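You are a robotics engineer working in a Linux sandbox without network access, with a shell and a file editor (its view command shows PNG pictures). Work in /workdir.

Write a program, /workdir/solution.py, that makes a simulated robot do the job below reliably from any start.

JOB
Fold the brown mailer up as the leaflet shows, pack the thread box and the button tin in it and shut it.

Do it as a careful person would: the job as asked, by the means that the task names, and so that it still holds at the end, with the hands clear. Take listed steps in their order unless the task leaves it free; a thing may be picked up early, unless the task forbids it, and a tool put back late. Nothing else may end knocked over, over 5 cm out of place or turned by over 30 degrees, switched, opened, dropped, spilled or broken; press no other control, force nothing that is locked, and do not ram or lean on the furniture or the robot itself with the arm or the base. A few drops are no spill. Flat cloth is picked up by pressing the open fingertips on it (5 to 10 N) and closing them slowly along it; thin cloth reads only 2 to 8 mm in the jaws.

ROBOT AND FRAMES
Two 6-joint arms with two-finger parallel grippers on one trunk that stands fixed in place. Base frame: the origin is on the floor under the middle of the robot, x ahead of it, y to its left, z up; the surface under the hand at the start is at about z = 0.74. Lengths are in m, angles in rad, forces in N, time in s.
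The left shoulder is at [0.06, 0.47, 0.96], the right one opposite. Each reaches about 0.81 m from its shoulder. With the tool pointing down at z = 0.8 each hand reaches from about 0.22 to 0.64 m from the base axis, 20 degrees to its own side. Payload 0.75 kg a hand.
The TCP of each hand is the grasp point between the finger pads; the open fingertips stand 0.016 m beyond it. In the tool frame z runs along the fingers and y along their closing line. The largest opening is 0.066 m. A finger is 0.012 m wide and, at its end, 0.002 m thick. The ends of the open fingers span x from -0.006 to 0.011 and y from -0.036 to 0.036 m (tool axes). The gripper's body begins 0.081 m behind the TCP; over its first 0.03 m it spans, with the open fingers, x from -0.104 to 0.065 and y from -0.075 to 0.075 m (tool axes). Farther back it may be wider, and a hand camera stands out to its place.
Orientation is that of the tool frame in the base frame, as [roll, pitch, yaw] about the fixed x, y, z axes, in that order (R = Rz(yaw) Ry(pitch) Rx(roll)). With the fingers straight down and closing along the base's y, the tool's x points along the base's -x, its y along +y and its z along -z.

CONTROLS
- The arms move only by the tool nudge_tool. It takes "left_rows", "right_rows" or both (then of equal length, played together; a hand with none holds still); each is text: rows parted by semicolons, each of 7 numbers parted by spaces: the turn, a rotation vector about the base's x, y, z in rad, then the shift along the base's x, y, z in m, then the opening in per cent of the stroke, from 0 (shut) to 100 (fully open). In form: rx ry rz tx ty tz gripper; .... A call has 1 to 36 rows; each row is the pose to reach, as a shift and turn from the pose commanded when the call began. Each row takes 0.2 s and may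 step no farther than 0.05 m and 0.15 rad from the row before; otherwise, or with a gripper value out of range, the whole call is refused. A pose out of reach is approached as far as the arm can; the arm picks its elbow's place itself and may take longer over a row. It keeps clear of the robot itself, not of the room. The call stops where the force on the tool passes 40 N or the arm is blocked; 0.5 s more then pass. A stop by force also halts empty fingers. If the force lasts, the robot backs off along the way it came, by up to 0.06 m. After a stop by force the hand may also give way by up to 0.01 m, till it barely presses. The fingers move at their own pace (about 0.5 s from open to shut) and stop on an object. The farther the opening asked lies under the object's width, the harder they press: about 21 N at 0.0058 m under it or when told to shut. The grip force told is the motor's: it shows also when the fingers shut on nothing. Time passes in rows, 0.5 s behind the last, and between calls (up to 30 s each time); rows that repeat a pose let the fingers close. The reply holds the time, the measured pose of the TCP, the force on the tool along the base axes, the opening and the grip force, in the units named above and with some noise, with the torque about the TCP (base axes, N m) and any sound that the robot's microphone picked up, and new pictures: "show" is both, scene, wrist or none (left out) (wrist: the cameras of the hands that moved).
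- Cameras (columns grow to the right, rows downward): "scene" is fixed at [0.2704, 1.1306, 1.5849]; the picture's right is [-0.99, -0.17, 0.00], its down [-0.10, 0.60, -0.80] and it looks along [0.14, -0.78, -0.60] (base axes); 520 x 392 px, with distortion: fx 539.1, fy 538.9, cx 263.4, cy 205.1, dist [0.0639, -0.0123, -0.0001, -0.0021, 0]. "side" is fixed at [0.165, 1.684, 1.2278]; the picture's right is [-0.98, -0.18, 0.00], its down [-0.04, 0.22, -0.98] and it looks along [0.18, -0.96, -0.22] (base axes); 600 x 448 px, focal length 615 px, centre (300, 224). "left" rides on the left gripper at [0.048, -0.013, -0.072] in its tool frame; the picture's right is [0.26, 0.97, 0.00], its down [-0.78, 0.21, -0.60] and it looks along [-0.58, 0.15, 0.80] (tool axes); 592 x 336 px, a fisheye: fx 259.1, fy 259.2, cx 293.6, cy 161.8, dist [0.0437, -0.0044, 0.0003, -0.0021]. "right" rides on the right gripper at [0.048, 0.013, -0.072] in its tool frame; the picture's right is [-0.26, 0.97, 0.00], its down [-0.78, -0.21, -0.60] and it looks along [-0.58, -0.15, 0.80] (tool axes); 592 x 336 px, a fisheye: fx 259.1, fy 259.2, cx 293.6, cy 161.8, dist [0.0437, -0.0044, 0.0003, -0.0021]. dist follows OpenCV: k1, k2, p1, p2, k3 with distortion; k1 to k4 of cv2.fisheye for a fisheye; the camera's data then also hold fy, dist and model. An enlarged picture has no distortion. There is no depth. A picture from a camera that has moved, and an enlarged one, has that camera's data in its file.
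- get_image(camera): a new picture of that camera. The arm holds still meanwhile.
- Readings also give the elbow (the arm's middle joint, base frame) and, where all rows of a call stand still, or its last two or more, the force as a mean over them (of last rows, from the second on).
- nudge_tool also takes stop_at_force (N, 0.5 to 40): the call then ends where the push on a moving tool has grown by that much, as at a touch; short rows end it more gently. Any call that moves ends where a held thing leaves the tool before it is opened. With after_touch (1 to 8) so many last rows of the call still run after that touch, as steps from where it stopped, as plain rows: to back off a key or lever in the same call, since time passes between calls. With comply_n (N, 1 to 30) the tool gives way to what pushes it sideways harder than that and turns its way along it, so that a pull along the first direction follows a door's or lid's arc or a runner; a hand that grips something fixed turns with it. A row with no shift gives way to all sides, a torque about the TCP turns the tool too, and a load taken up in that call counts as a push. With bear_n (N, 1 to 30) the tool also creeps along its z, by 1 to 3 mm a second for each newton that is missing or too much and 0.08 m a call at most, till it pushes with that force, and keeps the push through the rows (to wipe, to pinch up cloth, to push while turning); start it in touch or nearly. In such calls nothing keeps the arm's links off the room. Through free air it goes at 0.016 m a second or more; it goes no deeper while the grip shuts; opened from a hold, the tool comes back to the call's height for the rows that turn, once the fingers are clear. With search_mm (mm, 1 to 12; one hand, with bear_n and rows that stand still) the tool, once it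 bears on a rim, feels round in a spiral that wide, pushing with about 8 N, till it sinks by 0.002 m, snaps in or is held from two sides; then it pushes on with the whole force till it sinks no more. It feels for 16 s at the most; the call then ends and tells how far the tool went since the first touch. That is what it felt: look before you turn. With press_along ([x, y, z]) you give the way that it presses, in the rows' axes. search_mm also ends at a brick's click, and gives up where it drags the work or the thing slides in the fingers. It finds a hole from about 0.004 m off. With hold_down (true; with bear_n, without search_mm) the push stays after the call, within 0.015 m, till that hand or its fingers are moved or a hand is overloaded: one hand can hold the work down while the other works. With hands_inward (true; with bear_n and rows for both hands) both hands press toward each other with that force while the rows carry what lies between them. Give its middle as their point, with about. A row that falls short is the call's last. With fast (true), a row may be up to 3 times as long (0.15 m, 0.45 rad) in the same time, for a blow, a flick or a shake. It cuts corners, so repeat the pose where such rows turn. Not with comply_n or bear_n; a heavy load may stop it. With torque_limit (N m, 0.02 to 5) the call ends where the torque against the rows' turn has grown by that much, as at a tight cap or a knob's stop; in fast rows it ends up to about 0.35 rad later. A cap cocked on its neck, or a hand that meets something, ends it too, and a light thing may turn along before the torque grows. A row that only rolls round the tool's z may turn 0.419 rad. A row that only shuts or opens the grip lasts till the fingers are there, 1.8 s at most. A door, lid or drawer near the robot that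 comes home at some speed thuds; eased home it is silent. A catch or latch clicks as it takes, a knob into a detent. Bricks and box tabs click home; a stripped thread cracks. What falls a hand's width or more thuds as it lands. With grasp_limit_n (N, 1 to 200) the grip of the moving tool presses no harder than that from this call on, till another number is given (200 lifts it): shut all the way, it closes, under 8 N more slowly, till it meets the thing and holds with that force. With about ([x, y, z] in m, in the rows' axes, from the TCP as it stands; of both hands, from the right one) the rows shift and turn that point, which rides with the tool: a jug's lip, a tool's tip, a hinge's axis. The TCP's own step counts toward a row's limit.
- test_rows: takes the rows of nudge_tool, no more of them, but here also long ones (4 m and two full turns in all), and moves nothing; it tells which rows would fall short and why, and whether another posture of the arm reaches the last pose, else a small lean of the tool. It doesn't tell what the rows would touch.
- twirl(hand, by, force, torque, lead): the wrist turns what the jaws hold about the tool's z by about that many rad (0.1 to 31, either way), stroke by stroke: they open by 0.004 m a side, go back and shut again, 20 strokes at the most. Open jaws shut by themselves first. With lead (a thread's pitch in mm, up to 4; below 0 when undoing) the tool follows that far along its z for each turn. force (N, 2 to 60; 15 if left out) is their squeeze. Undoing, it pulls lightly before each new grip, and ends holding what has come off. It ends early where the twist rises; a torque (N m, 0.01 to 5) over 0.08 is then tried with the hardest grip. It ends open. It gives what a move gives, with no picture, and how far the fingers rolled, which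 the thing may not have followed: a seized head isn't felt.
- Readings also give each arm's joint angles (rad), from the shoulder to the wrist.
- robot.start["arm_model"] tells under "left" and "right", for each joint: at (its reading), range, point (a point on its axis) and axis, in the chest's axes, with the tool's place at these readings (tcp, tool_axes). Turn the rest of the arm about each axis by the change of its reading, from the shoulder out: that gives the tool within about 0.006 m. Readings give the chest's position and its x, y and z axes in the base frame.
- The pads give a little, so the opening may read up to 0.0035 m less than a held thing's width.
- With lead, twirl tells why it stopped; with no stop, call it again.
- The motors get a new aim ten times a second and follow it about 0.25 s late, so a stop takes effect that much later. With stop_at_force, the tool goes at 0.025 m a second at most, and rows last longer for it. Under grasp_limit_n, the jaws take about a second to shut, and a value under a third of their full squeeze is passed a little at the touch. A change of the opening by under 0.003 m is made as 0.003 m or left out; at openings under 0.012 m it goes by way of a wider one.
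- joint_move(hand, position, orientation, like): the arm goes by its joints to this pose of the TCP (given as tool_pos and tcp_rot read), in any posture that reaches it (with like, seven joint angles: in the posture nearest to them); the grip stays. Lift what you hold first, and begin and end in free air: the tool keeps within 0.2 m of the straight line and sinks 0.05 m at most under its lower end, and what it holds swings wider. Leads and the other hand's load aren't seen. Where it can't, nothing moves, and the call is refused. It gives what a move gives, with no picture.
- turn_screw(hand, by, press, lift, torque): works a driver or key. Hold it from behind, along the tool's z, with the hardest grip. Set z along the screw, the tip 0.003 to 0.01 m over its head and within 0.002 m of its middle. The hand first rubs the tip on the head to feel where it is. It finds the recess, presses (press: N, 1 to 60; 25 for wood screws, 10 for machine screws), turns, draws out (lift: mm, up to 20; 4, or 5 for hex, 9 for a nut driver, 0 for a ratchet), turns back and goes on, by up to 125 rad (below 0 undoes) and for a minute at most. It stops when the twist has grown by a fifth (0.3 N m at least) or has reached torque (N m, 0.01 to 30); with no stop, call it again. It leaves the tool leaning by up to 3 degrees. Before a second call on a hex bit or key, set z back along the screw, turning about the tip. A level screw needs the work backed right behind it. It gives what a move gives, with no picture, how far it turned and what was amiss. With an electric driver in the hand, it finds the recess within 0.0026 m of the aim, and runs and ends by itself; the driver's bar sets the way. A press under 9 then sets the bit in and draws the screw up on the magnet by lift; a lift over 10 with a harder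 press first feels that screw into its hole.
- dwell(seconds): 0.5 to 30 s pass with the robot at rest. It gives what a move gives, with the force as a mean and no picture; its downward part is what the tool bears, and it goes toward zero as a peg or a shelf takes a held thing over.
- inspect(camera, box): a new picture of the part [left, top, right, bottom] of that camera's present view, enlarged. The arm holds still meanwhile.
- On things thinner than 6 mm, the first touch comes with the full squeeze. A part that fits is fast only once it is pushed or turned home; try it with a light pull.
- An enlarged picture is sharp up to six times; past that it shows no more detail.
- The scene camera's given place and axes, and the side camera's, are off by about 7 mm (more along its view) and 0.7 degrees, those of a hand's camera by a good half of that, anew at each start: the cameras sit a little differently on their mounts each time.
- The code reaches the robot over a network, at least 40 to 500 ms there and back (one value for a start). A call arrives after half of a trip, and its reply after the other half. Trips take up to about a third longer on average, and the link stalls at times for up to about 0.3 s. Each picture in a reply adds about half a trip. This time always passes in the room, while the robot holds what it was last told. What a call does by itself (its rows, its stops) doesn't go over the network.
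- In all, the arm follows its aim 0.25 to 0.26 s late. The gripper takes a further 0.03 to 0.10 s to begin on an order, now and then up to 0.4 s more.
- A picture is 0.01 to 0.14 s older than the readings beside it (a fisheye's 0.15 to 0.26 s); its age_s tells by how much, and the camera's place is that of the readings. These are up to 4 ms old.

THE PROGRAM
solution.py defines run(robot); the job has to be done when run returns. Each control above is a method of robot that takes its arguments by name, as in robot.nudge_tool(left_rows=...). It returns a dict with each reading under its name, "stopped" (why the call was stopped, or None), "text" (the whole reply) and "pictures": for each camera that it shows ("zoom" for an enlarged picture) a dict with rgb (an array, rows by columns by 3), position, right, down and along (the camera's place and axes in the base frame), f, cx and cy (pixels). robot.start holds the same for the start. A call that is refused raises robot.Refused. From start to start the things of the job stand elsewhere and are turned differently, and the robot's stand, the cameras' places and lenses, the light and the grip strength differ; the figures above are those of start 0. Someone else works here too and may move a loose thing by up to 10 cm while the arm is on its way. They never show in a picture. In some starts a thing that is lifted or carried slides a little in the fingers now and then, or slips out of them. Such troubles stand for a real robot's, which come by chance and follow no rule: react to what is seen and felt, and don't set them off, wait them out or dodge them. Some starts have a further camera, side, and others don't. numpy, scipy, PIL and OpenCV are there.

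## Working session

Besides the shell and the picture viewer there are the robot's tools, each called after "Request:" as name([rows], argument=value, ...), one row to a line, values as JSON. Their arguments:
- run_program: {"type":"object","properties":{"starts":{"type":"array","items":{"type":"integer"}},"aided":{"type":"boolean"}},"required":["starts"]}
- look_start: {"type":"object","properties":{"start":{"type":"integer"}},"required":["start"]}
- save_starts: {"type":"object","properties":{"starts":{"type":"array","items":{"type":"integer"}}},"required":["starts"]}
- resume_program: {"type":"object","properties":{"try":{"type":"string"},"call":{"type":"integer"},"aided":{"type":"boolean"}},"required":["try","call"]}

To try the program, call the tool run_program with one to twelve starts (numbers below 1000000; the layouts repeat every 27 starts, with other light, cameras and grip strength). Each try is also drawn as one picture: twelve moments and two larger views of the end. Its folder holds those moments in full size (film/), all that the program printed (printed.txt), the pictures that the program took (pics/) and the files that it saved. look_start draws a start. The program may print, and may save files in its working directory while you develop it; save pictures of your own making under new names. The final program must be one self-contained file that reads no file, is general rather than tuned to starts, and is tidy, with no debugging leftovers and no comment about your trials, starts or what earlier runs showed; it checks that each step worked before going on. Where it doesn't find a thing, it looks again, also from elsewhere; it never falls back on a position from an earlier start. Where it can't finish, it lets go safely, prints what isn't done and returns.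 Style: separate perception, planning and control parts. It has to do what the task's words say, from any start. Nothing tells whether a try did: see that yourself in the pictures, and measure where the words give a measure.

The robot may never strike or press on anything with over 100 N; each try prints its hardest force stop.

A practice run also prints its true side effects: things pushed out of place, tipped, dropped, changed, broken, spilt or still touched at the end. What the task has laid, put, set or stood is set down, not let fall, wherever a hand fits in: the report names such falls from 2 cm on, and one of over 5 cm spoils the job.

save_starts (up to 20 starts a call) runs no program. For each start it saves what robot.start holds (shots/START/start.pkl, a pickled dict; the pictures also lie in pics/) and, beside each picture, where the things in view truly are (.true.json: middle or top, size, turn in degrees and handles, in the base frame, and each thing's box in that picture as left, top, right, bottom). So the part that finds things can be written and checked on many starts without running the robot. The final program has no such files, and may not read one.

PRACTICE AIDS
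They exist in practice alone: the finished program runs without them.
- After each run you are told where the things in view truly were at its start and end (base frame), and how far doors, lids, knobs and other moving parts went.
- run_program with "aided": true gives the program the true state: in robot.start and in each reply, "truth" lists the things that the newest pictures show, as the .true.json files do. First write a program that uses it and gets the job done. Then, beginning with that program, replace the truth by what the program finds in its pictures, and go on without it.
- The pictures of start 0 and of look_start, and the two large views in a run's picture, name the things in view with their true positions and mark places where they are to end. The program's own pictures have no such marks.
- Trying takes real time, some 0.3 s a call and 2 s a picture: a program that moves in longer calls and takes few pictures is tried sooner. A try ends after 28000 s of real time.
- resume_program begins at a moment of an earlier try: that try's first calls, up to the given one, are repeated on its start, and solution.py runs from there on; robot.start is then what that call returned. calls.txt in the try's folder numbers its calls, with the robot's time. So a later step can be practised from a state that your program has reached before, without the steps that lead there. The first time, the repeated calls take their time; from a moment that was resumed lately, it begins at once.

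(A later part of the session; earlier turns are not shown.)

```bash
cd /workdir && cat src/g_job.py
```

```text
# ---------------------------------------------------------------- the job

Step = namedtuple("Step", "purpose act done place holder hold_kind", defaults=(None, None))


class Job:
    """Decides what to do next from what it sees, and checks each step."""

    def __init__(self, robot):
        self.arms = Arms(robot)
        self.mailer = Mailer(None)
        self.skills = Skills(self.arms, self.mailer)
        self.goods = [Good("thread box", (80, 46, 18), "red", False), Good("button tin", (53, 53, 17), "blue", True)]
        self.places, self.table_edge = None, None
        self.holder, self.hold_kind = None, None
        self.locked = set()  # the sides that have clicked home

    # Looking

    def survey(self):
        """Find the blank, and calibrate arms and cameras on it."""
        arms, mailer = self.arms, self.mailer
        for side, hand in arms.hands.items():
            found = find_mount(Picture(arms.robot.start["pictures"][side]), hand.mount)
            if found is not None:
                hand.seen_mount, hand.mount_weight = found
            hand.mount = hand.seen_mount
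            arms.anchor(hand)
        arms.play({hand: hand.swing([hand.joints_for(rest_pose(hand))]) for hand in arms.hands.values()})
        for _ in range(3):
            before = arms.look_over_scene()
            pictures = [before] + [arms.look(hand) for hand in arms.hands.values()]
            mailer.frame = search_blank(pictures, (0.35, 0.1), 0.25, np.radians(np.arange(-60, 61, 4)))
            self.table_edge = self.table_edge or mailer.frame[0, 3] - 0.1
            views = {hand: self.view_blank(hand) for hand in arms.hands.values()}
            if min(map(len, views.values())) >= 3 and not blank_has_moved(before, arms.look_over_scene(), mailer):
                mailer.frame = calibrate(views, mailer.frame)
                self.places = work_places(self.table_edge, mailer.frame[2, 3])
                return
        raise Failure("the flat mailer is not to be seen")

    def view_blank(self, hand):
        """A hand's views of the blank from several postures."""
        views, frame = [], self.mailer.frame
        for tip in survey_poses(hand, frame):
            self.skills.travel(hand, tip)
            picture = self.arms.look(hand)
            yaws = rotvec(frame[:3, :3])[2] + np.radians(np.arange(-9, 10, 3))
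            fit = fit_blank(picture, search_blank([picture], frame[:2, 3], 0.05, yaws))
            if fit is not None:
                views.append((hand.joints.copy(), *fit))
        self.skills.park(hand)
        return views

    def observe(self, *changed):
        """Measure the mailer's place and creases with the free hands' cameras; while in doubt, look again from elsewhere."""
        hands = [hand for hand in self.arms.hands.values() if hand is not self.holder and not len(hand.load)]
        pictures = []
        for enough, *tips in zip((GOOD_FIT, GOOD_FIT, LEAST_FIT), *(watch_poses(hand, self.mailer) for hand in hands)):
            for hand, tip in zip(hands, tips):
                self.skills.travel(hand, tip, 66)
            pictures += map(self.arms.look, hands)
            if self.measure(pictures, changed, enough):
                return
        raise Failure("the mailer is not to be made out")

    def measure(self, pictures, changed, enough):
        seen, fit = track(pictures, self.mailer, changed)
        if fit > enough:
            self.mailer.frame, self.mailer.angles = seen.frame, seen.angles
        return fit > enough

    def sees(self, good, share):
        """Whether the right hand's camera shows so much of a good's outline; its place is noted even if it shows less."""
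        frame, seen = locate(self.arms.look(self.arms.right), good, self.table_edge)
        good.frame = frame if seen > 0.3 else None
        return seen > share

    def find(self, good):
        """Look for a good where it was last seen or where the scene camera shows it, then all over the table."""
        guesses = good.frame, locate(self.arms.look_over_scene(), good, self.table_edge)[0]
        for spot in [frame[:3, 3] for frame in guesses if frame is not None] + list(SEARCH_SPOTS):
            for _ in range(2):
                self.skills.travel(self.arms.right, look_down_pose(self.arms.right, spot), 66)
                if self.sees(good, 0.6):
                    return
                if good.frame is None:
                    break
                spot = good.frame[:3, 3]
        raise Failure(f"the {good.name} is not to be found")

    # Holding and placing the mailer

    def release(self):
        if self.holder is not None:
            hand, self.holder = self.holder, None
            self.skills.let_go(hand)

    def hold(self, hand, kind, place):
        """Take hold of the mailer; a hand that has its front wall also slides it to the place."""
        if (self.holder, self.hold_kind) != (hand, kind):
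            self.free_hands()
            getattr(self.skills, f"hold_{kind}")(hand)
            self.holder, self.hold_kind = hand, kind
        if kind == "front":
            self.skills.slide(hand, place)
        expected = self.mailer.frame
        self.observe()
        if not lies_at(self.mailer, expected, 0.014, 8):
            self.free_hands()

    def free_hands(self, *changed):
        if self.holder is not None:
            self.release()
            self.observe(*changed)

    def bring(self, place, hand):
        """Move the mailer to a place, with this hand if it can."""
        if self.mailer.angles["front"] < 60:
            self.free_hands()
            self.skills.park(self.arms.right)
            self.skills.drag(self.arms.left, place)
            self.observe()
        else:
            hand = easiest([hand, self.arms.other(hand)], lambda hand: front_ease(hand, self.mailer, place), 0.1)
            self.hold(hand, "front", place)

    def prepare(self, place, holder, kind, exactly):
        """Have the mailer lie at a place, held by that hand in that way."""
        for _ in range(6):
            if not lies_at(self.mailer, place, *((0.01, 4) if exactly else (0.02, 8))):
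                self.bring(place, holder or self.arms.left)
            elif holder is None:
                return self.free_hands()
            elif (self.holder, self.hold_kind) != (holder, kind):
                self.hold(holder, kind, place)
                exactly = False
            else:
                return
        raise Failure("the mailer does not stay in its place")

    def recover(self):
        """After a move that went wrong, draw both hands back and see how things stand."""
        self.holder = None
        for hand in self.arms.hands.values():
            self.skills.withdraw(hand)
        self.observe(*CREASES)

    # Steps

    def prise_front(self):
        self.skills.prise_front(self.arms.left)
        self.observe("front")

    def fold_front(self):
        self.skills.fold_front(self.arms.left)
        self.observe("front")

    def lift_back(self):
        self.skills.slip_under_lid(self.arms.left)
        self.release()
        self.skills.hold_floor(self.arms.right)
        self.holder, self.hold_kind = self.arms.right, "floor"
        self.skills.lift_back(self.arms.left)
        self.observe("back", "left wing")

    def fold_back(self):
        self.skills.fold_back(self.arms.left)
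        self.observe("back", "lid")

    def fold_ear(self, hand, end):
        self.skills.fold_ear(hand, end)
        self.observe(f"{hand.side} {end} ear", end)

    def raise_side(self, hand):
        self.skills.raise_side(hand)
        self.observe(f"{hand.side} outer")

    def roll_side(self, hand):
        """Roll a side in till its tab clicks. It can only do so while the back wall stands upright."""
        arms, skills, other = self.arms, self.skills, self.arms.other(hand)
        if self.mailer.angles["back"] < 86:
            skills.nudge_back(hand)
            self.observe("back")
        clicks, panels = arms.clicks, [f"{hand.side} {panel}" for panel in ("outer", "top", "inner")]
        self.mailer.angles.update(dict.fromkeys(panels, 50))  # where the side springs back to without a click
        skills.roll_side(hand)
        if arms.clicks == clicks:
            skills.stroke_side(hand)
        if arms.clicks == clicks:
            self.release()
            skills.press_back_ear(other)
            self.holder, self.hold_kind = other, "ear"
        if arms.clicks == clicks:
            skills.stroke_side(hand)
        if arms.clicks > clicks:
            self.locked.add(hand.side)
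            self.mailer.angles.update(dict.fromkeys(panels, 90))
        skills.let_go(hand)
        self.observe("back")

    def pack(self, good):
        hand = self.arms.right
        if not len(hand.load):
            self.find(good)
            self.skills.travel(hand, shifted(choose_grasp(hand, good), 0.08 * UP), 66)
            if not self.sees(good, 0.6):
                self.find(good)
            self.skills.pick_up(hand, good)
        self.observe()
        self.skills.put_in(hand, good)
        self.observe()
        self.sees(good, 0.3)

    def make_room(self):
        self.skills.push_left(self.arms.right)
        self.observe()
        self.sees(self.goods[0], 0.3)

    def fold_wing(self, hand):
        self.skills.fold_wing(hand)
        self.free_hands(f"{hand.side} wing")

    def fold_tuck(self):
        self.skills.fold_tuck(self.arms.right)
        self.observe("tuck")

    def shut_lid(self):
        self.skills.park(self.arms.right)
        self.skills.shut_lid(self.arms.left)
        self.observe("lid", "tuck", "left wing", "right wing")

    def place_in_mailer(self, good):
        return np.full(3, np.inf) if good.frame is None else apply(inverse(self.mailer.frame), good.frame[:3, 3]) / MM

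    def is_packed(self, good):
        return (np.abs(self.place_in_mailer(good)[:2]) < (30, 62)).all()

    def steps(self):
        """The job in the leaflet's order."""
        left, right, (box, tin) = self.arms.left, self.arms.right, self.goods

        def folded(least, *names):
            return lambda: all(self.mailer.angles[name] > least for name in names)

        def ears(hand, holder, kind):
            return [Step(f"fold the {hand.side} {end} ear in", partial(self.fold_ear, hand, end),
                         folded(55, f"{hand.side} {end} ear"), 1, holder, kind) for end in ("back", "front")]

        def side(hand, holder, place):
            return [Step(f"raise the {hand.side} side", partial(self.raise_side, hand),
                         folded(30, f"{hand.side} outer"), place, holder, "front"),
                    Step(f"roll the {hand.side} side in", partial(self.roll_side, hand),
                         lambda: hand.side in self.locked, 2, holder, "front")]

        return [
            Step("prise the front wall up", self.prise_front, folded(10, "front"), 0, right, "flat"),
            Step("fold the front wall", self.fold_front, folded(72, "front"), 0, right, "flat"),
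            Step("lift the back wall", self.lift_back, folded(28, "back"), 1, right, "front"),
            Step("fold the back wall", self.fold_back, folded(72, "back"), 1, right, "flat"),
            *ears(left, right, "flat"),
            *ears(right, left, "front"),
            *side(right, left, 1),
            *side(left, right, 2),
            Step("pack the thread box", partial(self.pack, box), partial(self.is_packed, box), 2),
            Step("make room for the button tin", self.make_room, lambda: 33 < self.place_in_mailer(box)[1] < 62, 2),
            Step("pack the button tin", partial(self.pack, tin), partial(self.is_packed, tin), 2),
            Step("fold the left wing in", partial(self.fold_wing, left), folded(76, "left wing"), 2, right, "side"),
            Step("fold the tuck flap in", self.fold_tuck, folded(45, "tuck"), 2, left, "side"),
            Step("fold the right wing in", partial(self.fold_wing, right), folded(76, "right wing"), 2, left, "side"),
            Step("shut the lid", self.shut_lid, lambda: folded(84, "lid")() and folded(72, "tuck", "left wing", "right wing")(), 2),
        ]

    def carry_out(self, step):
        """Try a step till it is seen to be done."""
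        trouble = "it did not hold"
        for attempt in range(4):
            if step.done():
                return
            try:
                self.prepare(self.places[step.place], step.holder, step.hold_kind, attempt > 0)
                step.act()
            except Failure as failure:
                trouble = failure
                self.recover()
        if not step.done():
            raise Failure(trouble)
```

```bash
cd /workdir && cat src/f_skills.py
```

```text
# ---------------------------------------------------------------- control: the moves on the mailer
# Points are in mm and attitudes in degrees, in the mailer's frame.

class Skills:
    def __init__(self, arms, mailer):
        self.arms, self.mailer = arms, mailer

    def travel(self, hand, tip, width=None):
        if width is not None:
            hand.grip = 100 * width * MM / OPENING
        self.arms.travel(hand, tip, self.mailer)

    def park(self, hand):
        self.travel(hand, rest_pose(hand))

    def follow(self, hand, stops, **options):
        """Go through pairs of a pose and an opening in mm."""
        self.arms.move(hand, *(tip for tip, _ in stops), widths=[width * MM for _, width in stops], **options)

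    # Holding the mailer

    def touch_down(self, hand, hold, width, force):
        """Bear on the flat card with both fingertips; `hold` is a spot, a lean and a spin."""
        high, over, down = way_down(self.mailer, hold)
        self.travel(hand, high, width)
        self.arms.move(hand, over)
        self.arms.settle(hand)
        self.arms.move(hand, down, speed=0.02)
        self.arms.press(hand, force)

    def pinch(self, hand, force, *way):
        """Come down over a wall and take it by its faces."""
        self.travel(hand, drawn_back(way[0], 0.045), 32)
        self.arms.settle(hand)
        self.arms.move(hand, *way, speed=0.06)
        self.arms.set_grip(hand, 0, grasp_limit_n=force)
        if hand.width < 0.6 * MM:
            raise Failure("the fingers shut on nothing")

    def hold_flat(self, hand):
        self.touch_down(hand, ((-15, -129), (0, -41), 89), 0, 13)

    def hold_floor(self, hand):
        self.touch_down(hand, ((18, -68), (-22, -37), 165), 0, 13)

    def hold_front(self, hand):
        """Take the front wall, which sets it upright."""
        self.pinch(hand, 15, *(front_grasp(hand, self.mailer, angle) for angle in (self.mailer.angles["front"], 90)))
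        self.mailer.angles["front"] = 88

    def hold_side(self, hand):
        """Take a finished side wall and bear down on it; the left hand stays clear of the folded wing."""
        u, lean, spin = (-22, 35, 0) if hand.side == "left" else (0, 17, 180)
        self.pinch(hand, FULL_GRIP, self.mailer.tool((u, 84 * SIDES[hand.side], 44), (-lean, 0), spin))
        self.arms.press(hand, 12)

    def let_go(self, hand):
        """Stop bearing down, open the fingers if they hold anything, and draw back."""
        arms = self.arms
        hand.push = np.zeros(3)
        if hand.goal[2, 3] < TABLE_Z + 10 * MM:
            arms.move(hand, shifted(hand.goal, 15 * MM * UP), speed=0.04)
        else:
            arms.play({hand: [hand.aim]})
            arms.set_grip(hand, max(hand.width, 0.026))
        arms.move(hand, drawn_back(hand.goal, 0.055))

    def withdraw(self, hand):
        """Get a hand clear of the work from wherever it stands; it keeps a good that it carries."""
        if hand.width < 0.03:
            hand.load = np.zeros((0, 3))
        try:
            if len(hand.load):
                self.arms.move(hand, shifted(hand.goal, 0.05 * UP), speed=0.05)
            elif hand.goal[2, 3] < TABLE_Z + 0.2:
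                self.let_go(hand)
        except Failure:
            self.arms.anchor(hand)

    def drag(self, hand, target):
        """Slide the flat blank along the table under both fingertips, which slip by a third in a turn."""
        arms, mailer = self.arms, self.mailer
        self.touch_down(hand, drag_hold(hand, mailer, target), 30, 11)
        end = target @ inverse(mailer.frame) @ hand.goal
        way, turn = (end - hand.goal)[:3, 3], rotvec(end[:3, :3] @ hand.goal[:3, :3].T)
        hand.push += 3.5 * way / max(np.linalg.norm(way), 0.02)
        arms.move(hand, turn_about(end[:3, 3], turn / 2) @ end, speed=0.05)
        arms.settle(hand, UP)
        mailer.frame = target
        self.let_go(hand)

    def slide(self, hand, target):
        """Slide the mailer to a place by the wall that the hand pinches, and bear down on it there."""
        arms, mailer = self.arms, self.mailer
        hand.push = np.zeros(3)
        arms.move(hand, target @ inverse(mailer.frame) @ hand.goal, speed=0.05)
        arms.settle(hand, UP)
        arms.press(hand, 10)
        mailer.frame = target

    def slip_under(self, hand, way, rise, tilt):
        """The other hand lifts and tilts the mailer by its front wall while this one slips a finger under the card."""
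        arms, holder = self.arms, self.arms.other(hand)
        self.travel(hand, way[0], 66)
        arms.move(hand, way[1])
        arms.settle(hand)
        held, trim, holder.push = holder.goal, holder.trim, np.zeros(3)
        roll = self.mailer.frame[:3, 0] * SIDES[hand.side] * np.radians(tilt)
        arms.move(holder, shifted(turn_about(held[:3, 3], roll) @ held, rise * MM * UP), speed=0.03)
        arms.settle(holder)
        arms.move(hand, *way[2:], speed=0.05)
        holder.trim = trim
        arms.move(holder, held, speed=0.03)
        arms.press(holder, 10)

    # Front and back wall

    def prise_front(self, hand):
        """Raise the flat front wall by its edge: one finger closes on the edge, the other bears
        on the floor behind the crease, and the hand turns about that one."""
        arms, mailer = self.arms, self.mailer
        near, far = -1, 1

        def tool(finger, u, z, turn):
            return mailer.tool((u, 24, z), (turn, 0), -90, finger * hand.width / 2 / MM)

        def height(finger):
            return apply(inverse(mailer.frame) @ hand.tip, [0, finger * hand.width / 2, 0])[2] / MM

        self.travel(hand, mailer.tool((-84, 24, 50), (-4, 0), -90), 66)
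        arms.move(hand, tool(near, -117, 6.5, -4), speed=0.06)
        arms.settle(hand)
        arms.move(hand, tool(near, -117, -3, -4), speed=0.02)
        table = height(near)
        arms.move(hand, tool(near, -116, table + 0.5, -4), tool(near, -109.5, table + 0.5, -4), speed=0.015)
        arms.settle(hand, UP)
        lean, pivot = -2.4, table + 3
        for _ in range(4):
            hand.aim = hand.joints_for(tool(far, -43.5, pivot, lean))
            arms.press(hand, 11, far, 2 * mailer.frame[:3, 0])
            pivot = height(far)
            step = pivot - height(near)
            if 2.3 < step < 3.3:
                break
            lean -= np.degrees((2.9 - step) * MM / OPENING)
        arms.set_grip(hand, 50 * MM, grasp_limit_n=5)
        if hand.width > 56 * MM:
            for rock in (0.7, 0):
                arms.play({hand: [hand.joints_for(tool(far, -43.5, pivot, lean + rock))] * 2})
            arms.move(hand, tool(far, -43.5, pivot, lean + 8), speed=0.015)
            lean = 40
            arms.move(hand, tool(far, -43.5, pivot, lean), speed=0.025)
            mailer.angles["front"] = 19
        hand.push = np.zeros(3)
        arms.move(hand, tool(far, -47, pivot + 15, lean), speed=0.06)
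        hand.grip = 100.0
        arms.move(hand, tool(far, -55, pivot + 55, 0))

    def fold_front(self, hand):
        """Sweep the front wall over, far past the right angle at which it is to rest, and hold it till the crease sets."""
        def fingers(*way):
            return [self.mailer.tool((u, -32, z), (0, 21), -90, -33.3) for u, z in way]

        self.travel(hand, *fingers((-118, 60)), 66)
        self.arms.move(hand, *fingers((-118, 20)))
        self.arms.settle(hand)
        self.arms.move(hand, *fingers((-118, 6), (-108, 8), (-98, 22), (-85, 34), (-72, 42), (-55, 47), (-36, 45),
                                      (-23, 36), (-13, 23)), speed=0.04)
        self.arms.wait(8)
        self.arms.move(hand, *fingers((-30, 42), (-55, 50), (-70, 55)), speed=0.05)
        self.arms.move(hand, *fingers((-70, 100)))
        self.mailer.angles.update({"front": 83, "left front ear": -4, "right front ear": -4})

    def slip_under_lid(self, hand):
        self.slip_under(hand, [self.mailer.tool((150, v, z), (0, 55), 0, 33.3)
                               for v, z in ((155, 45), (144, 7), (70, 5))], 36, 8)

    def lift_back(self, hand):
        """With a finger under the lid, raise it and the back wall half way."""
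        def finger(angle, v, lean, spin):
            return self.mailer.tool(behind_back_wall(angle, 93, v, 2.5), lean, spin, 33.3)

        way = [finger(*stop) for stop in ((8, 64, (0, 55), 0), (15, 56, (0, 55), -5), (30, 55, (0, 55), -20),
                                          (50, 55, (0, 55), -40), (70, 55, (0, 55), -60), (85, 58, (8, 52), -78))]
        self.arms.move(hand, *way, speed=0.05)
        self.arms.wait(4)
        self.arms.move(hand, way[4], way[3], finger(28, 55, (0, 55), -25), finger(28, 150, (0, 55), -25))
        self.mailer.angles["back"] = 42

    def fold_back(self, hand):
        """Push the raised back wall over by the lid, and hold it till the crease sets."""
        def fingers(*way):
            return [self.mailer.tool(behind_back_wall(angle, radius, v, 4), lean, spin) for angle, radius, v, lean, spin in way]

        self.travel(hand, *fingers((25, 95, 150, (20, 55), -60)), 0)
        self.arms.move(hand, *fingers((25, 95, 50, (20, 55), -60), (55, 95, 50, (20, 55), -60), (75, 95, 50, (25, 50), -70),
                                      (92, 93, 50, (28, 40), -80), (105, 90, 50, (25, 25), -90), (122, 87, 50, (15, 18), -90),
                                      (135, 76, 45, (8, 15), -90)), speed=0.09)
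        self.arms.move(hand, *fingers((141, 62, 40, (5, 12), -90), (143, 52, 40, (0, 10), -90)), speed=0.04)
        for _ in range(4):  # the ears' corners now rub on the sides, and only give way to a steady push
            hand.aim = hand.joints.copy()
            self.arms.press(hand, 13, aside=-10 * self.mailer.frame[:3, 0])
            self.arms.wait(3)
            u, _, z = apply(inverse(self.mailer.frame), hand.tip[:3, 3]) / MM
            if np.degrees(np.arctan2(z, u - 51.5)) > 143:
                break
        self.arms.wait(6)
        hand.push = np.zeros(3)
        self.arms.move(hand, *fingers((138, 56, 45, (8, 15), -90), (120, 72, 50, (15, 18), -90), (105, 85, 50, (25, 25), -90), (80, 85, 50, (35, 35), -90),
                                      (65, 85, 50, (35, 40), -90), (65, 85, 150, (25, 35), -90)))
        self.mailer.angles.update({"back": 87, "left back ear": -10, "right back ear": -10})

    def nudge_back(self, hand):
        """Straddle a flat wing and push the back wall upright by the lid; let it come back gently."""
        mailer, side = self.mailer, SIDES[hand.side]
        behind = 68 + 120 * np.tan(np.radians(90 - mailer.angles["back"]))

        def finger(u, v):
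            return mailer.tool((u, v * side, 112), (0, 48 * side), -90 * side, 33 * side)

        self.travel(hand, finger(behind, 150), 66)
        self.arms.move(hand, finger(behind, 66))
        self.arms.move(hand, finger(44, 66), speed=0.04)
        self.arms.move(hand, finger(75, 66), speed=0.02)
        self.arms.move(hand, finger(90, 70), finger(90, 150))

    # Ears and sides

    def fold_ear(self, hand, end):
        """Push an ear round with the shut fingers, far past the right angle at which it is to rest."""
        arms, mailer, side = self.arms, self.mailer, SIDES[hand.side]
        name, sense = f"{hand.side} {end} ear", 1 if end == "back" else -1
        lean, spin = EAR_ATTITUDES[name]

        def beside(angle, radius=35, gap=3):
            ear = panel_frames({**mailer.angles, name: angle})[name]
            return mailer.tool(apply(ear, np.array([sense * 73.5, side * (84.8 + radius), -gap]) * MM) / MM, lean, spin)

        self.travel(hand, beside(0, 75, 27), 0)
        arms.move(hand, beside(0, 40, 24))
        arms.settle(hand)
        arms.move(hand, *map(beside, (0, 30, 60, 90, 120, 140, 158)), speed=0.06)
        arms.wait(3)
        arms.move(hand, beside(140), beside(115), beside(85), beside(75, 38, 10), speed=0.08)
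        mailer.angles.update({name: 88, end: min(mailer.angles[end], 76)})
        arms.move(hand, drawn_back(hand.goal, 0.06))

    def raise_side(self, hand):
        """Slip one open finger under a side and swing it upright."""
        side = SIDES[hand.side]

        def fingers(*way):
            return [self.mailer.tool((-12, side * (88.2 + radius * np.cos(np.radians(angle))), radius * np.sin(np.radians(angle))),
                                     (0, 42 * side), 0, 33.3 * side) for radius, angle in way]

        self.slip_under(hand, fingers((150, 16), (138, 6), (126, 5), (111, 4)), 18, 3.5)
        self.arms.move(hand, *fingers((105, 15), (98, 30), (95, 50), (92, 75), (88, 96)), speed=0.08)
        self.arms.wait(3)
        self.arms.move(hand, *fingers((92, 80), (110, 55), (150, 40)))
        self.mailer.angles[f"{hand.side} outer"] = 48

    def roll_side(self, hand):
        """Push a raised side over its ears, straddle it and squeeze its two walls together."""
        side = SIDES[hand.side]

        def finger(v, z, width, spin=0, lean=0):
            return self.mailer.tool((-12, side * v, z), (-8, lean * side), (spin - 180) * side, side * width / 2), width

        self.travel(hand, *finger(200, 72, 66, 20))
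        self.follow(hand, [finger(130, 85, 66, 12), finger(90, 92, 66, 5), finger(66, 97, 66), finger(54, 94, 66)], speed=0.07)
        self.follow(hand, [finger(44, 78, 66), finger(42, 61, 66), finger(45, 46, 58), finger(54, 31, 42)], speed=0.04)
        self.follow(hand, [finger(60, 20, 32), finger(65, 11, 25, 0, -4)], speed=0.03)
        hand.grip = 0.0
        self.arms.move(hand, finger(80, 11.5, 9.5, 0, 3)[0], speed=0.012, grasp_limit_n=FULL_GRIP)

    def stroke_side(self, hand):
        """Stroke a rolled side downward under a light grip, which draws its tab into the slot."""
        arms, side = self.arms, SIDES[hand.side]
        high, low = (self.mailer.tool((-10, side * 85, z), (-8, 0), -180 * side) for z in (32, 21))
        hand.push = np.zeros(3)
        arms.set_grip(hand, 0.014)
        arms.move(hand, high, speed=0.05)
        arms.set_grip(hand, 0, grasp_limit_n=14)
        hand.push = -16 * UP
        arms.move(hand, low, speed=0.01)

    def press_back_ear(self, hand):
        """Take a back ear and bear down on it, which draws the back wall upright."""
        mailer, side = self.mailer, SIDES[hand.side]

        def grasp(angle):
            return mailer.moved_with("back", {"back": 90}, {"back": angle}).tool((20, 84.8 * side, 28), (-32, 0), -180 * side)

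        self.pinch(hand, FULL_GRIP, grasp(mailer.angles["back"]))
        hand.push = -12 * UP
        self.arms.move(hand, grasp(93), speed=0.01)

    # Goods

    def pick_up(self, hand, good):
        arms, grasp = self.arms, choose_grasp(hand, good)
        self.travel(hand, shifted(grasp, 0.035 * UP), 66)
        arms.settle(hand)
        arms.move(hand, grasp, speed=0.05)
        arms.set_grip(hand, good.size[1] + 4 * MM)
        arms.set_grip(hand, 0, grasp_limit_n=10)
        if not good.fills(hand.width):
            raise Failure(f"the fingers missed the {good.name}")
        hand.load = apply(inverse(grasp) @ good.frame, good.rims)
        arms.move(hand, shifted(grasp, 0.05 * UP))

    def put_in(self, hand, good):
        """Set the held good down on the mailer's floor, right of its middle."""
        arms = self.arms

        def over(rise, u=0):
            return self.mailer.tool((u, -22, 8.5 + rise), (-17, -3), 180)

        self.travel(hand, over(90, -22))
        if not good.fills(hand.width):
            hand.load = np.zeros((0, 3))
            raise Failure(f"the {good.name} slipped from the fingers")
        arms.move(hand, over(70))
        arms.settle(hand)
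        arms.move(hand, over(10), speed=0.07)
        arms.settle(hand)
        arms.move(hand, over(-2), speed=0.02)
        arms.set_grip(hand, good.size[1] + 6 * MM)
        hand.load, good.frame = np.zeros((0, 3)), self.mailer.frame @ pose(position=(0, -22 * MM, CARD / 2))
        arms.move(hand, over(65))

    def push_left(self, hand):
        """Make room for the second good: the opening fingers slide the first one to the left."""
        def spot(v, z, roll):
            return self.mailer.tool((0, v, z), (-17, -roll), 180)

        self.travel(hand, spot(-52, 72, 0), 0)
        self.arms.move(hand, spot(-52, 9, 0))
        self.follow(hand, [(spot(-17, 9, 4), 66)], speed=0.025, grasp_limit_n=FULL_GRIP)
        self.follow(hand, [(spot(-22, 15, 4), 55), (spot(-22, 85, 6), 55)])

    # Lid

    def fold_wing(self, hand):
        """Sweep a wing round with one finger, then squeeze it toward the lid with both.
        The finger leads the wing by as much as arm, lid and box give way."""
        side = SIDES[hand.side]

        def fingers(*way):
            stops = []
            for angle, radius, lead, width in way:
                sine, cosine = np.sin(np.radians(angle)), np.cos(np.radians(angle))
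                spot = (51.5 - radius * sine - lead * cosine, side * (76.8 + radius * cosine - lead * sine), 114)
                stops.append((self.mailer.tool(spot, (0, 60 * side), -90 * side, -side * width / 2), width))
            return stops

        self.travel(hand, *fingers((0, 85, -20, 50))[0])
        self.follow(hand, fingers((0, 43, -16, 50)))
        self.arms.settle(hand)
        self.follow(hand, fingers((0, 43, 0, 50), (25, 43, 9, 50), (50, 43, 12, 54), (75, 42, 12, 54), (100, 40, 10, 46)),
                    speed=0.04, grasp_limit_n=FULL_GRIP)
        self.follow(hand, fingers((125, 37, 5, 33), (150, 35, 0, 21)), speed=0.025)
        self.arms.wait(8)
        self.follow(hand, fingers((125, 36, -3, 38), (100, 38, -3, 48), (75, 42, -6, 50), (45, 75, -3, 50)), speed=0.06)
        self.mailer.angles[f"{hand.side} wing"] = 87

    def fold_tuck(self, hand):
        """Pinch the tuck flap from the side and turn it about its crease."""
        arms, mailer = self.arms, self.mailer

        def grasp(angle):
            tuck = mailer.moved_with("tuck", {"back": 90}, {**mailer.angles, "tuck": angle})
            return tuck.tool((51.5, -55, 189), (0, -88), -90)

        now = mailer.angles["tuck"]
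        self.pinch(hand, FULL_GRIP, grasp(now))
        arms.move(hand, *map(grasp, np.linspace(now, 110, 6)[1:]), speed=0.06)
        arms.wait(4)
        arms.move(hand, grasp(85), grasp(65), speed=0.08)
        mailer.angles["tuck"] = 61
        arms.set_grip(hand, 0.03)
        arms.move(hand, drawn_back(hand.goal, 0.065))

    def shut_lid(self, hand):
        """Take lid and tuck flap across their corner, lead the flap in behind the front wall and press the lid down."""
        arms, mailer = self.arms, self.mailer

        def spots(lid, tuck, radius=30):
            frames = panel_frames({"back": 90, "lid": lid, "tuck": tuck})
            return [apply(frames[name], np.array([210.2 + r, 15, -1.5]) * MM) / MM for name, r in (("tuck", radius), ("lid", -radius))]

        def on_tuck(lid, tuck, width, rise=0):
            return mailer.tool(spots(lid, tuck, 32)[0] + rise * UP, (15, 10), -90, -width / 2), width

        def on_both(lid, tuck):
            front, rear = spots(lid, tuck)
            return mailer.tool((front + rear) / 2, (90 - lid - tuck / 2, 0), -90), np.linalg.norm(front - rear)

        def on_lid(lid, lean, width, rise=0):
            return mailer.tool(spots(lid, 90)[1] + rise * UP, (-lean, 0), -90, width / 2), width

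        self.travel(hand, *on_tuck(0, 60, 66, 30))
        arms.settle(hand)
        self.follow(hand, [on_tuck(0, 65, 66), on_tuck(6, 90, 60), on_tuck(14, 104, 48), on_both(22, 114)], speed=0.035)
        self.follow(hand, [on_both(35, 120), on_both(50, 120), on_both(60, 120), on_both(68, 118)], speed=0.035)
        self.follow(hand, [on_lid(72, 28, 50), on_lid(80, 15, 66), on_lid(92, 5, 66)], speed=0.03)
        arms.press(hand, 6, 1)
        arms.wait(8)
        hand.push = np.zeros(3)
        self.follow(hand, [on_lid(90, 5, 66, 60)], speed=0.04)
        mailer.angles.update({"lid": 90, "tuck": 90})
```

```bash
cd /workdir && cat src/e_control.py src/d_planning.py
```

```text
# ---------------------------------------------------------------- control: the arms

FRICTION = np.array([3, 13, 11, 6, 8, 8]) * 1e-3  # how far each joint trails its command, rad
STIFFNESS = np.array([45, 265, 227, 10.4, 37, 10.4])  # N m a radian
MOST_TRIM = np.array([0.08, 0.03, 0.03, 0.2, 0.08, 0.08])  # as much as some 10 N at the fingertips need
ROW_TIME = 0.2


def step_length(a, b):
    """The step between two poses, as a part of the longest that a row may take."""
    return max(np.linalg.norm((b - a)[:3, 3]) / 0.048, np.linalg.norm(rotvec(b[:3, :3] @ a[:3, :3].T)) / 0.145)


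def short_steps(commands, steps):
    """The steps (for each hand a pose and a grip), with the too long ones split."""
    out = []
    for step in steps:
        parts = int(max(step_length(commands[hand], step[hand][0]) for hand in step)) + 1
        out += [{hand: (between(commands[hand], goal, (i + 1) / parts), grip) for hand, (goal, grip) in step.items()}
                for i in range(parts)]
        commands = {hand: goal for hand, (goal, _) in step.items()}
    return out


class Hand:
    """One arm. Poses given to it are true poses of the point between the fingertips."""

    def __init__(self, side, start):
        self.side = side
        self.kinematics = Kinematics(start, side)
        self.offsets, self.trim, self.heading = np.zeros(6), np.zeros(6), np.zeros(6)
        self.push, self.pushing_finger = np.zeros(3), 0
        self.load = np.zeros((0, 3))  # points of what the hand carries
        self.read(start)
        self.aim, self.grip = self.joints.copy(), 100.0
        self.told_mount = inverse(self.kinematics.forward(self.joints)) @ Picture(start["pictures"][side]).told
        self.mount = self.seen_mount = self.told_mount
        self.mount_weight = np.diag(1 / MOUNT_SPREAD)
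        self.command = self.kinematics.forward(self.joints + self.sag(self.joints))

    def read(self, reply):
        self.joints = np.array(reply[f"{self.side}_joint angles"])[Kinematics.JOINTS]
        self.width = reply[f"{self.side}_gripper_width"]
        self.force = np.array(reply[f"{self.side}_ft_force"])

    def tip_at(self, joints):
        return self.kinematics.forward(joints + self.offsets) @ pose(position=TIP)

    def joints_for(self, tip):
        joints = self.kinematics.solve(tip @ pose(position=-TIP))
        return None if joints is None else joints - self.offsets

    def margin(self, tip):
        return self.kinematics.margin(self.joints_for(tip))

    @property
    def tip(self):
        return self.tip_at(self.joints)

    @property
    def goal(self):
        return self.tip_at(self.aim)

    @property
    def camera(self):
        return self.kinematics.forward(self.joints + self.offsets) @ self.mount

    def parts(self):
        """Points of the convex parts of hand and forearm, as they stand."""
        elbow, _, wrist = self.kinematics.chain(self.joints)[1][2:5]
        forearm = np.linspace(elbow, wrist, 6)[:, None] + 0.04 * np.vstack([np.eye(3), -np.eye(3)])
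        return hand_parts(self.tip, self.width) + [forearm.reshape(-1, 3)]

    def sag(self, joints):
        """What to add to the joints' command against their sagging under the arm's weight."""
        upper, fore = np.sin(joints[1] + self.kinematics.crook), np.sin(joints[1] + joints[2])
        return -np.array([0, 0.012 * upper + 0.009 * fore, 0.007 * fore, 0, 0, 0])

    def strain(self, joints):
        """What to add to the joints' command so that the pushing finger exerts its push."""
        lever = self.kinematics.forward(joints)[:3, :3] @ (TIP + [0, self.pushing_finger * self.width / 2, 0])
        return self.kinematics.jacobian(joints).T @ np.r_[self.push, np.cross(lever, self.push)] / STIFFNESS

    def command_for(self, joints):
        """Take `joints` as the next aim; the pose to command for it, leading each joint by its friction."""
        self.heading = np.clip(self.heading + (joints - self.aim) / (0.03 if self.push.any() else 0.003), -1, 1)
        self.aim = joints
        return self.kinematics.forward(joints + self.sag(joints) + self.strain(joints) + self.trim + FRICTION * self.heading)

    def rows(self, steps):
        """The text of one call's rows, from pairs of a pose to command and a grip."""
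        begin, self.command = self.command, steps[-1][0]
        rows = [(*rotvec(c[:3, :3] @ begin[:3, :3].T), *(c - begin)[:3, 3], grip) for c, grip in steps]
        return ";".join(" ".join(f"{x:.6f}" for x in row) for row in rows)

    def halted(self):
        """A stop has made the measured pose the commanded one."""
        self.aim, self.command = self.joints.copy(), self.kinematics.forward(self.joints)
        self.trim, self.push = np.zeros(6), np.zeros(3)

    def correct(self, bearing, gain=0.8):
        """Trim the command by what the hand misses of its aim, except along the direction it bears on."""
        level = self.joints_for(shifted(self.goal, bearing * (bearing @ (self.tip - self.goal)[:3, 3])))
        miss = (self.aim if level is None else level) - self.joints
        overshot = (miss * self.heading < 0) & (np.abs(miss) > 0.002)
        self.heading = np.where(overshot, -np.sign(self.heading), self.heading)
        self.trim = np.clip(self.trim + gain * miss * np.where(overshot, 0.5, 1), -MOST_TRIM, MOST_TRIM)

    def row_counts(self, tips, speed):
        counts = []
        for a, b in zip([self.goal, *tips], tips):
            turn = np.linalg.norm(rotvec(b[:3, :3] @ a[:3, :3].T))
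            way = max(np.linalg.norm((b - a)[:3, 3]), turn * 0.1)
            counts.append(max(1, int(np.ceil(max(way / (speed * ROW_TIME), turn / 0.1) - 0.01))))
        return counts

    def line(self, tips, speed=0.1):
        """Joint angles, row by row, along straight lines through the poses."""
        rows = [self.joints_for(between(a, b, (k + 1) / count))
                for a, b, count in zip([self.goal, *tips], tips, self.row_counts(tips, speed)) for k in range(count)]
        if min(self.kinematics.margin(joints) for joints in rows) < 0:
            raise Failure(f"the {self.side} hand cannot reach {np.round(tips[-1][:3, 3], 3)}")
        return rows

    def swing(self, postures):
        """Joint angles, row by row, on the joints' direct ways through the postures."""
        rows = []
        for a, b in zip([self.aim] + postures, postures):
            rates = [self.kinematics.jacobian(joints) @ (b - a) for joints in np.linspace(a, b, 5)]
            count = int(max(max(np.linalg.norm(r[:3]) / 0.033, np.linalg.norm(r[3:]) / 0.11) for r in rates)) + 1
            rows += list(np.linspace(a, b, count + 1)[1:])
        return rows


class Arms:
    """Both arms and the cameras."""

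    def __init__(self, robot):
        self.robot = robot
        self.hands = {side: Hand(side, robot.start) for side in SIDES}
        self.left, self.right = self.hands["left"], self.hands["right"]
        self.reply, self.clicks = None, 0

    def call(self, control, **arguments):
        """Use one of the robot's moving controls and take in its readings."""
        try:
            self.reply = getattr(self.robot, control)(**arguments)
        except self.robot.Refused as refusal:
            raise Stopped(f"a move was refused: {refusal}") from refusal
        self.clicks += "click" in (self.reply.get("heard") or "")
        for hand in self.hands.values():
            hand.read(self.reply)

    def anchor(self, hand, command=None):
        """Make the commanded pose known by giving it outright."""
        hand.command = hand.command_for(hand.aim) if command is None else command
        like = np.insert(hand.kinematics.solve(hand.command), 2, 0.0)
        self.call("joint_move", hand=hand.side, position=hand.command[:3, 3].tolist(), like=like.tolist(),
                  orientation=Rotation.from_matrix(hand.command[:3, :3]).as_euler("xyz").tolist())

    def play(self, paths, grips=None, **options):
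        """Run rows of joint angles; `paths` maps hands to their rows, `grips` gives a grip for each row."""
        steps = []
        for k in range(max(len(path) for path in paths.values())):
            for hand in paths if grips is not None else ():
                hand.grip = grips[k]
            steps.append({hand: (hand.command_for(path[min(k, len(path) - 1)]), hand.grip) for hand, path in paths.items()})
        while steps:
            steps = short_steps({hand: hand.command for hand in steps[0]}, steps)
            rows = {f"{hand.side}_rows": hand.rows([step[hand] for step in steps[:36]]) for hand in steps[0]}
            self.call("nudge_tool", **rows, **options)
            stopped, done = self.reply["stopped"] or "", 36
            if "left the tool" in stopped:
                done = int(stopped.split("row ")[1].split()[0])
                steps = self.take_up(steps, done)
            elif stopped or "out of reach" in self.reply["text"]:
                for hand in self.hands.values():
                    hand.halted()
                    self.anchor(hand)
                raise Stopped(stopped or "a hand could not follow its way")
            else:
                steps = steps[done:]

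    def take_up(self, steps, done):
        """Card that slides between the fingers stops a call and resets both hands' commands: restore
        them, and give the steps that remain."""
        idle = {hand: (hand.command, hand.grip) for hand in self.hands.values() if hand not in steps[0]}
        for hand in idle:
            self.anchor(hand, hand.kinematics.forward(hand.joints))
        for hand, (command, _) in steps[done - 1].items():
            self.anchor(hand, command)
        return [{**step, **idle} for step in steps[done:] or steps[-1:]]

    def move(self, hand, *tips, speed=0.1, widths=None, **options):
        """Go along straight lines through the poses, with the fingers `widths` apart at them."""
        grips = None
        if widths is not None:
            ends = np.cumsum([0, *hand.row_counts(tips, speed)])
            grips = np.interp(np.arange(ends[-1]) + 1, ends, [hand.grip, *(100 * np.array(widths) / OPENING)]).clip(0, 100)
        self.play({hand: hand.line(tips, speed)}, grips, **options)

    def other(self, hand):
        return self.right if hand is self.left else self.left

    def travel(self, hand, tip, mailer):
        """Go to a pose through free air."""
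        hand.trim, hand.push = np.zeros(6), np.zeros(3)
        self.play({hand: hand.swing(plan_travel(hand, tip, mailer, self.other(hand)))})

    def set_grip(self, hand, width, **options):
        hand.grip = float(np.clip(100 * width / OPENING, 0, 100))
        self.play({hand: [hand.aim] * 3}, **options)

    def settle(self, hand, bearing=np.zeros(3)):
        """Trim the command until the hand is where it is aimed, except along the direction it bears on."""
        for _ in range(2):
            miss = (hand.tip - hand.goal)[:3, 3]
            if np.linalg.norm(miss - bearing * (bearing @ miss)) < 2 * MM:
                break
            hand.correct(bearing)
            self.play({hand: [hand.aim]})

    def press(self, hand, force, finger=0, aside=0):
        """Bear down where the hand stands with about that force, and push with the vector `aside`."""
        hand.push, hand.pushing_finger = aside - UP * force, finger
        hand.heading = np.clip(hand.strain(hand.aim) / FRICTION, -1, 1)
        self.play({hand: [hand.aim] * 2})

    def wait(self, seconds):
        self.call("dwell", seconds=seconds)

    def look(self, hand):
        picture = Picture(self.robot.get_image(camera=hand.side)["pictures"][hand.side], hand.camera)
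        picture.hide(hand.parts()[:2] + self.other(hand).parts())
        return picture

    def look_over_scene(self):
        picture = Picture(self.robot.get_image(camera="scene")["pictures"]["scene"])
        picture.hide(self.left.parts() + self.right.parts())
        return picture


# ---------------------------------------------------------------- planning

def survey_poses(hand, mailer):
    """Poses that show the blank to a hand's camera from differing postures."""
    spot = apply(mailer, [0.03, 0.03 * SIDES[hand.side], 0])
    way = spot - hand.kinematics.shoulder
    facing = rot(UP * np.arctan2(way[1], way[0]))
    poses = []
    for back, aside, spin, distance in [(10, 0, 0, 0.14), (35, -20, 60, 0.12), (0, 15, 100, 0.11),
                                        (35, 0, 0, 0.09), (30, 25, -50, 0.12), (5, -20, -100, 0.11)]:
        for more in range(0, 60, 5):
            rotation = facing @ attitude((-back - more, aside), spin)
            tip = pose(rotation, spot - rotation[:, 2] * (distance + more * MM))
            if hand.margin(tip) > 0.1 and tip[2, 3] > TABLE_Z + 0.06:
                poses.append(tip)
                break
    return poses


def drawn_back(tip, distance):
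    return shifted(tip, -distance * tip[:3, 2])


def ease(hand, way):
    """How safely a hand can follow straight lines through the poses; below 0 it cannot."""
    tips = [between(a, b, part) for a, b in zip(way, way[1:]) for part in (0, 0.25, 0.5, 0.75)] + [way[-1]]
    rows = [hand.joints_for(tip) for tip in tips]
    margin = min(hand.kinematics.margin(joints) for joints in rows)
    if margin < 0 or np.abs(np.diff(rows + rows[-1:], axis=0)).max() > 0.7:
        return -1.0
    return min(margin, 10 * min(platform_distance(hand_points(tip, OPENING)) for tip in tips) - 0.01)


def easiest(options, rate, enough=0.15):
    """The first option that rates well enough, else the best."""
    best = (0.0, None)
    for option in options:
        rating = rate(option)
        if rating >= enough:
            return option
        best = max(best, (rating, option), key=lambda pair: pair[0])
    if best[1] is None:
        raise Failure("a place is out of the hand's reach")
    return best[1]


def arm_solid(hand, joints):
    """Points of a hand and its forearm, and their radii."""
    tip, axes = hand.tip_at(joints), hand.kinematics.chain(joints)[1]
    points = np.vstack([hand_points(tip, hand.grip * OPENING / 100), apply(tip, hand.load)])
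    forearm = np.linspace(axes[2], axes[4], 10)
    return np.vstack([points, forearm]), np.r_[np.zeros(len(points)), np.full(len(forearm), 0.04)]


def clearance(hand, joints, mailer, other):
    """The least distance of an arm from the mailer, the other arm, the platform and low things on the table."""
    (points, radii), (others, other_radii) = arm_solid(hand, joints), arm_solid(other, other.aim)
    gaps, nearest = cKDTree(others).query(points)
    return min((mailer.distance(points) - radii).min(), (gaps - radii - other_radii[nearest]).min(),
               platform_distance(points), points[:, 2].min() - TABLE_Z - 0.02)


def rest_pose(hand):
    side = SIDES[hand.side]
    return pose(attitude(spin=-30 * side), (0.34, 0.33 * side, 0.98))


def watch_poses(hand, mailer):
    """Poses beside the mailer from which the hand's camera sees all of it, the best first."""
    side, (x, y) = SIDES[hand.side], mailer.frame[:2, 3]
    poses = [pose(attitude((15, 45 * side), -15 * side), (x + 0.01, y + 0.125 * side, TABLE_Z + 0.21)),
             pose(attitude((0, 15 * side), -50 * side), (np.clip(x - 0.05, 0.28, 0.34), y + 0.2 * side, TABLE_Z + 0.225)),
             rest_pose(hand)]
    return ([tip for tip in poses if hand.margin(tip) > 0.08] + poses[-1:] * 2)[:3]


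def look_down_pose(hand, spot):
    """A pose that shows a spot on the table to the hand's camera, clear of its fingers."""
    way = np.append(unit((hand.kinematics.shoulder - spot)[:2]), 0)
    rotations = [attitude(lean * way[:2], spin) for lean in (15, 30, 45) for spin in (180, 90 * SIDES[hand.side])]
    spots = [spot + way * max(0, np.linalg.norm((hand.kinematics.shoulder - spot)[:2]) - reach) for reach in (1, 0.6)]
    return easiest([drawn_back(pose(rotation, spot), 0.19) for spot in spots for rotation in rotations], hand.margin)


def front_grasp(hand, mailer, angle):
    """The pose in which a hand straddles the front wall, when this stands at that angle."""
    side = SIDES[hand.side]
    return mailer.tool((-51.5 - 48 / np.tan(np.radians(angle)), 28 * side, 42), (0, 38 if side > 0 else -45), -90 * side)


def front_ease(hand, mailer, target):
    grasp = front_grasp(hand, mailer, mailer.angles["front"])
    return ease(hand, [drawn_back(grasp, 0.045), grasp, front_grasp(hand, Mailer(target), 90)])


def way_down(mailer, hold):
    """Poses that bring the fingertips down on the flat card at a spot, with a lean and a spin."""
    over = mailer.tool((*hold[0], 12), *hold[1:])
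    return [shifted(drawn_back(over, 0.04), 0.03 * UP), over, shifted(over, -9 * MM * UP)]


def drag_hold(hand, mailer, target):
    holds = [((25, v), (0, lean), -90) for lean in (0, 15, 30) for v in (0, 35)]
    return easiest(holds, lambda hold: min(ease(hand, way_down(m, hold)) for m in (mailer, Mailer(target))))


def choose_grasp(hand, good):
    """A grasp across a good, leaning if it can as the hand must lean in the mailer."""
    grasps = [good.frame @ pose(rot(UP * np.radians(turn)) @ attitude((-lean, 0), 180), 7 * MM * UP)
              for lean in (17, 9, 0) for turn in range(0, 360, 30 if good.round else 180)]
    return easiest(grasps, lambda grasp: ease(hand, [shifted(grasp, 0.08 * UP), grasp]), 0.25)


def work_places(table_edge, z):
    """Where the mailer is to lie for prising up its front wall, for the work on its flat sides and for
    the rest: clear of the platform, the table's edge and the tray, and within both hands' reach."""
    far, near = max(0.355, table_edge + 0.14), max(0.355, table_edge + 0.07)
    return [flat_pose(x, y, 0, z) for x, y in ((far, 0.215), (near, 0.215), (near, 0.095 - (near - 0.355) / 2))]


def lies_at(mailer, place, distance, degrees):
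    offset = inverse(place) @ mailer.frame
    return np.linalg.norm(offset[:2, 3]) < distance and abs(rotvec(offset[:3, :3])[2]) < np.radians(degrees)


def behind_back_wall(angle, radius, v, gap):
    """A point in mm behind the back wall or the lid, when these stand at that angle."""
    sine, cosine = np.sin(np.radians(angle)), np.cos(np.radians(angle))
    return 51.5 + radius * cosine + gap * sine, v, radius * sine - gap * cosine


def plan_travel(hand, tip, mailer, other):
    """Postures through which a hand gets to a pose, by the joints' direct ways, without touching anything."""
    side, here = SIDES[hand.side], hand.goal
    aside = [shifted(end, shift) for shift in ([0, 0, 0.06], [0, 0.08 * side, 0.06], [0, 0.15 * side, 0.12]) for end in (here, tip)]
    pairs = list(zip(aside[::2], aside[1::2]))
    routes = [()] + [(via,) for via in aside] + pairs + [(rest_pose(hand),)] + [(a, rest_pose(hand), b) for a, b in pairs]
    routes = [[hand.joints_for(stop) for stop in (*route, tip)] for route in routes]
    routes = [route for route in routes if min(map(hand.kinematics.margin, route)) > 0]

    def room(route):
        return min(clearance(hand, joints, mailer, other)
                   for a, b in zip([hand.aim] + route, route) for joints in np.linspace(a, b, int(np.abs(b - a).max() / 0.1) + 3))

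    if not routes:
        raise Failure(f"the {hand.side} hand cannot reach {np.round(tip[:3, 3], 2)}")
    at_ends = min(clearance(hand, joints, mailer, other) for joints in (hand.aim, routes[0][-1]))
    return easiest(routes, lambda route: 1 + room(route), 1 + min(0.015, at_ends - 2 * MM))


EAR_ATTITUDES = {"left back ear": ((-18, 47), -180), "right back ear": ((-12, -47), 0),
                 "left front ear": ((15, 45), -180), "right front ear": ((12, -47), 210)}

SEARCH_SPOTS = np.array([(x, y, TABLE_Z) for x, y in ((0.4, -0.2), (0.33, -0.07), (0.5, -0.1), (0.5, -0.33), (0.3, -0.35), (0.36, 0.1))])
```

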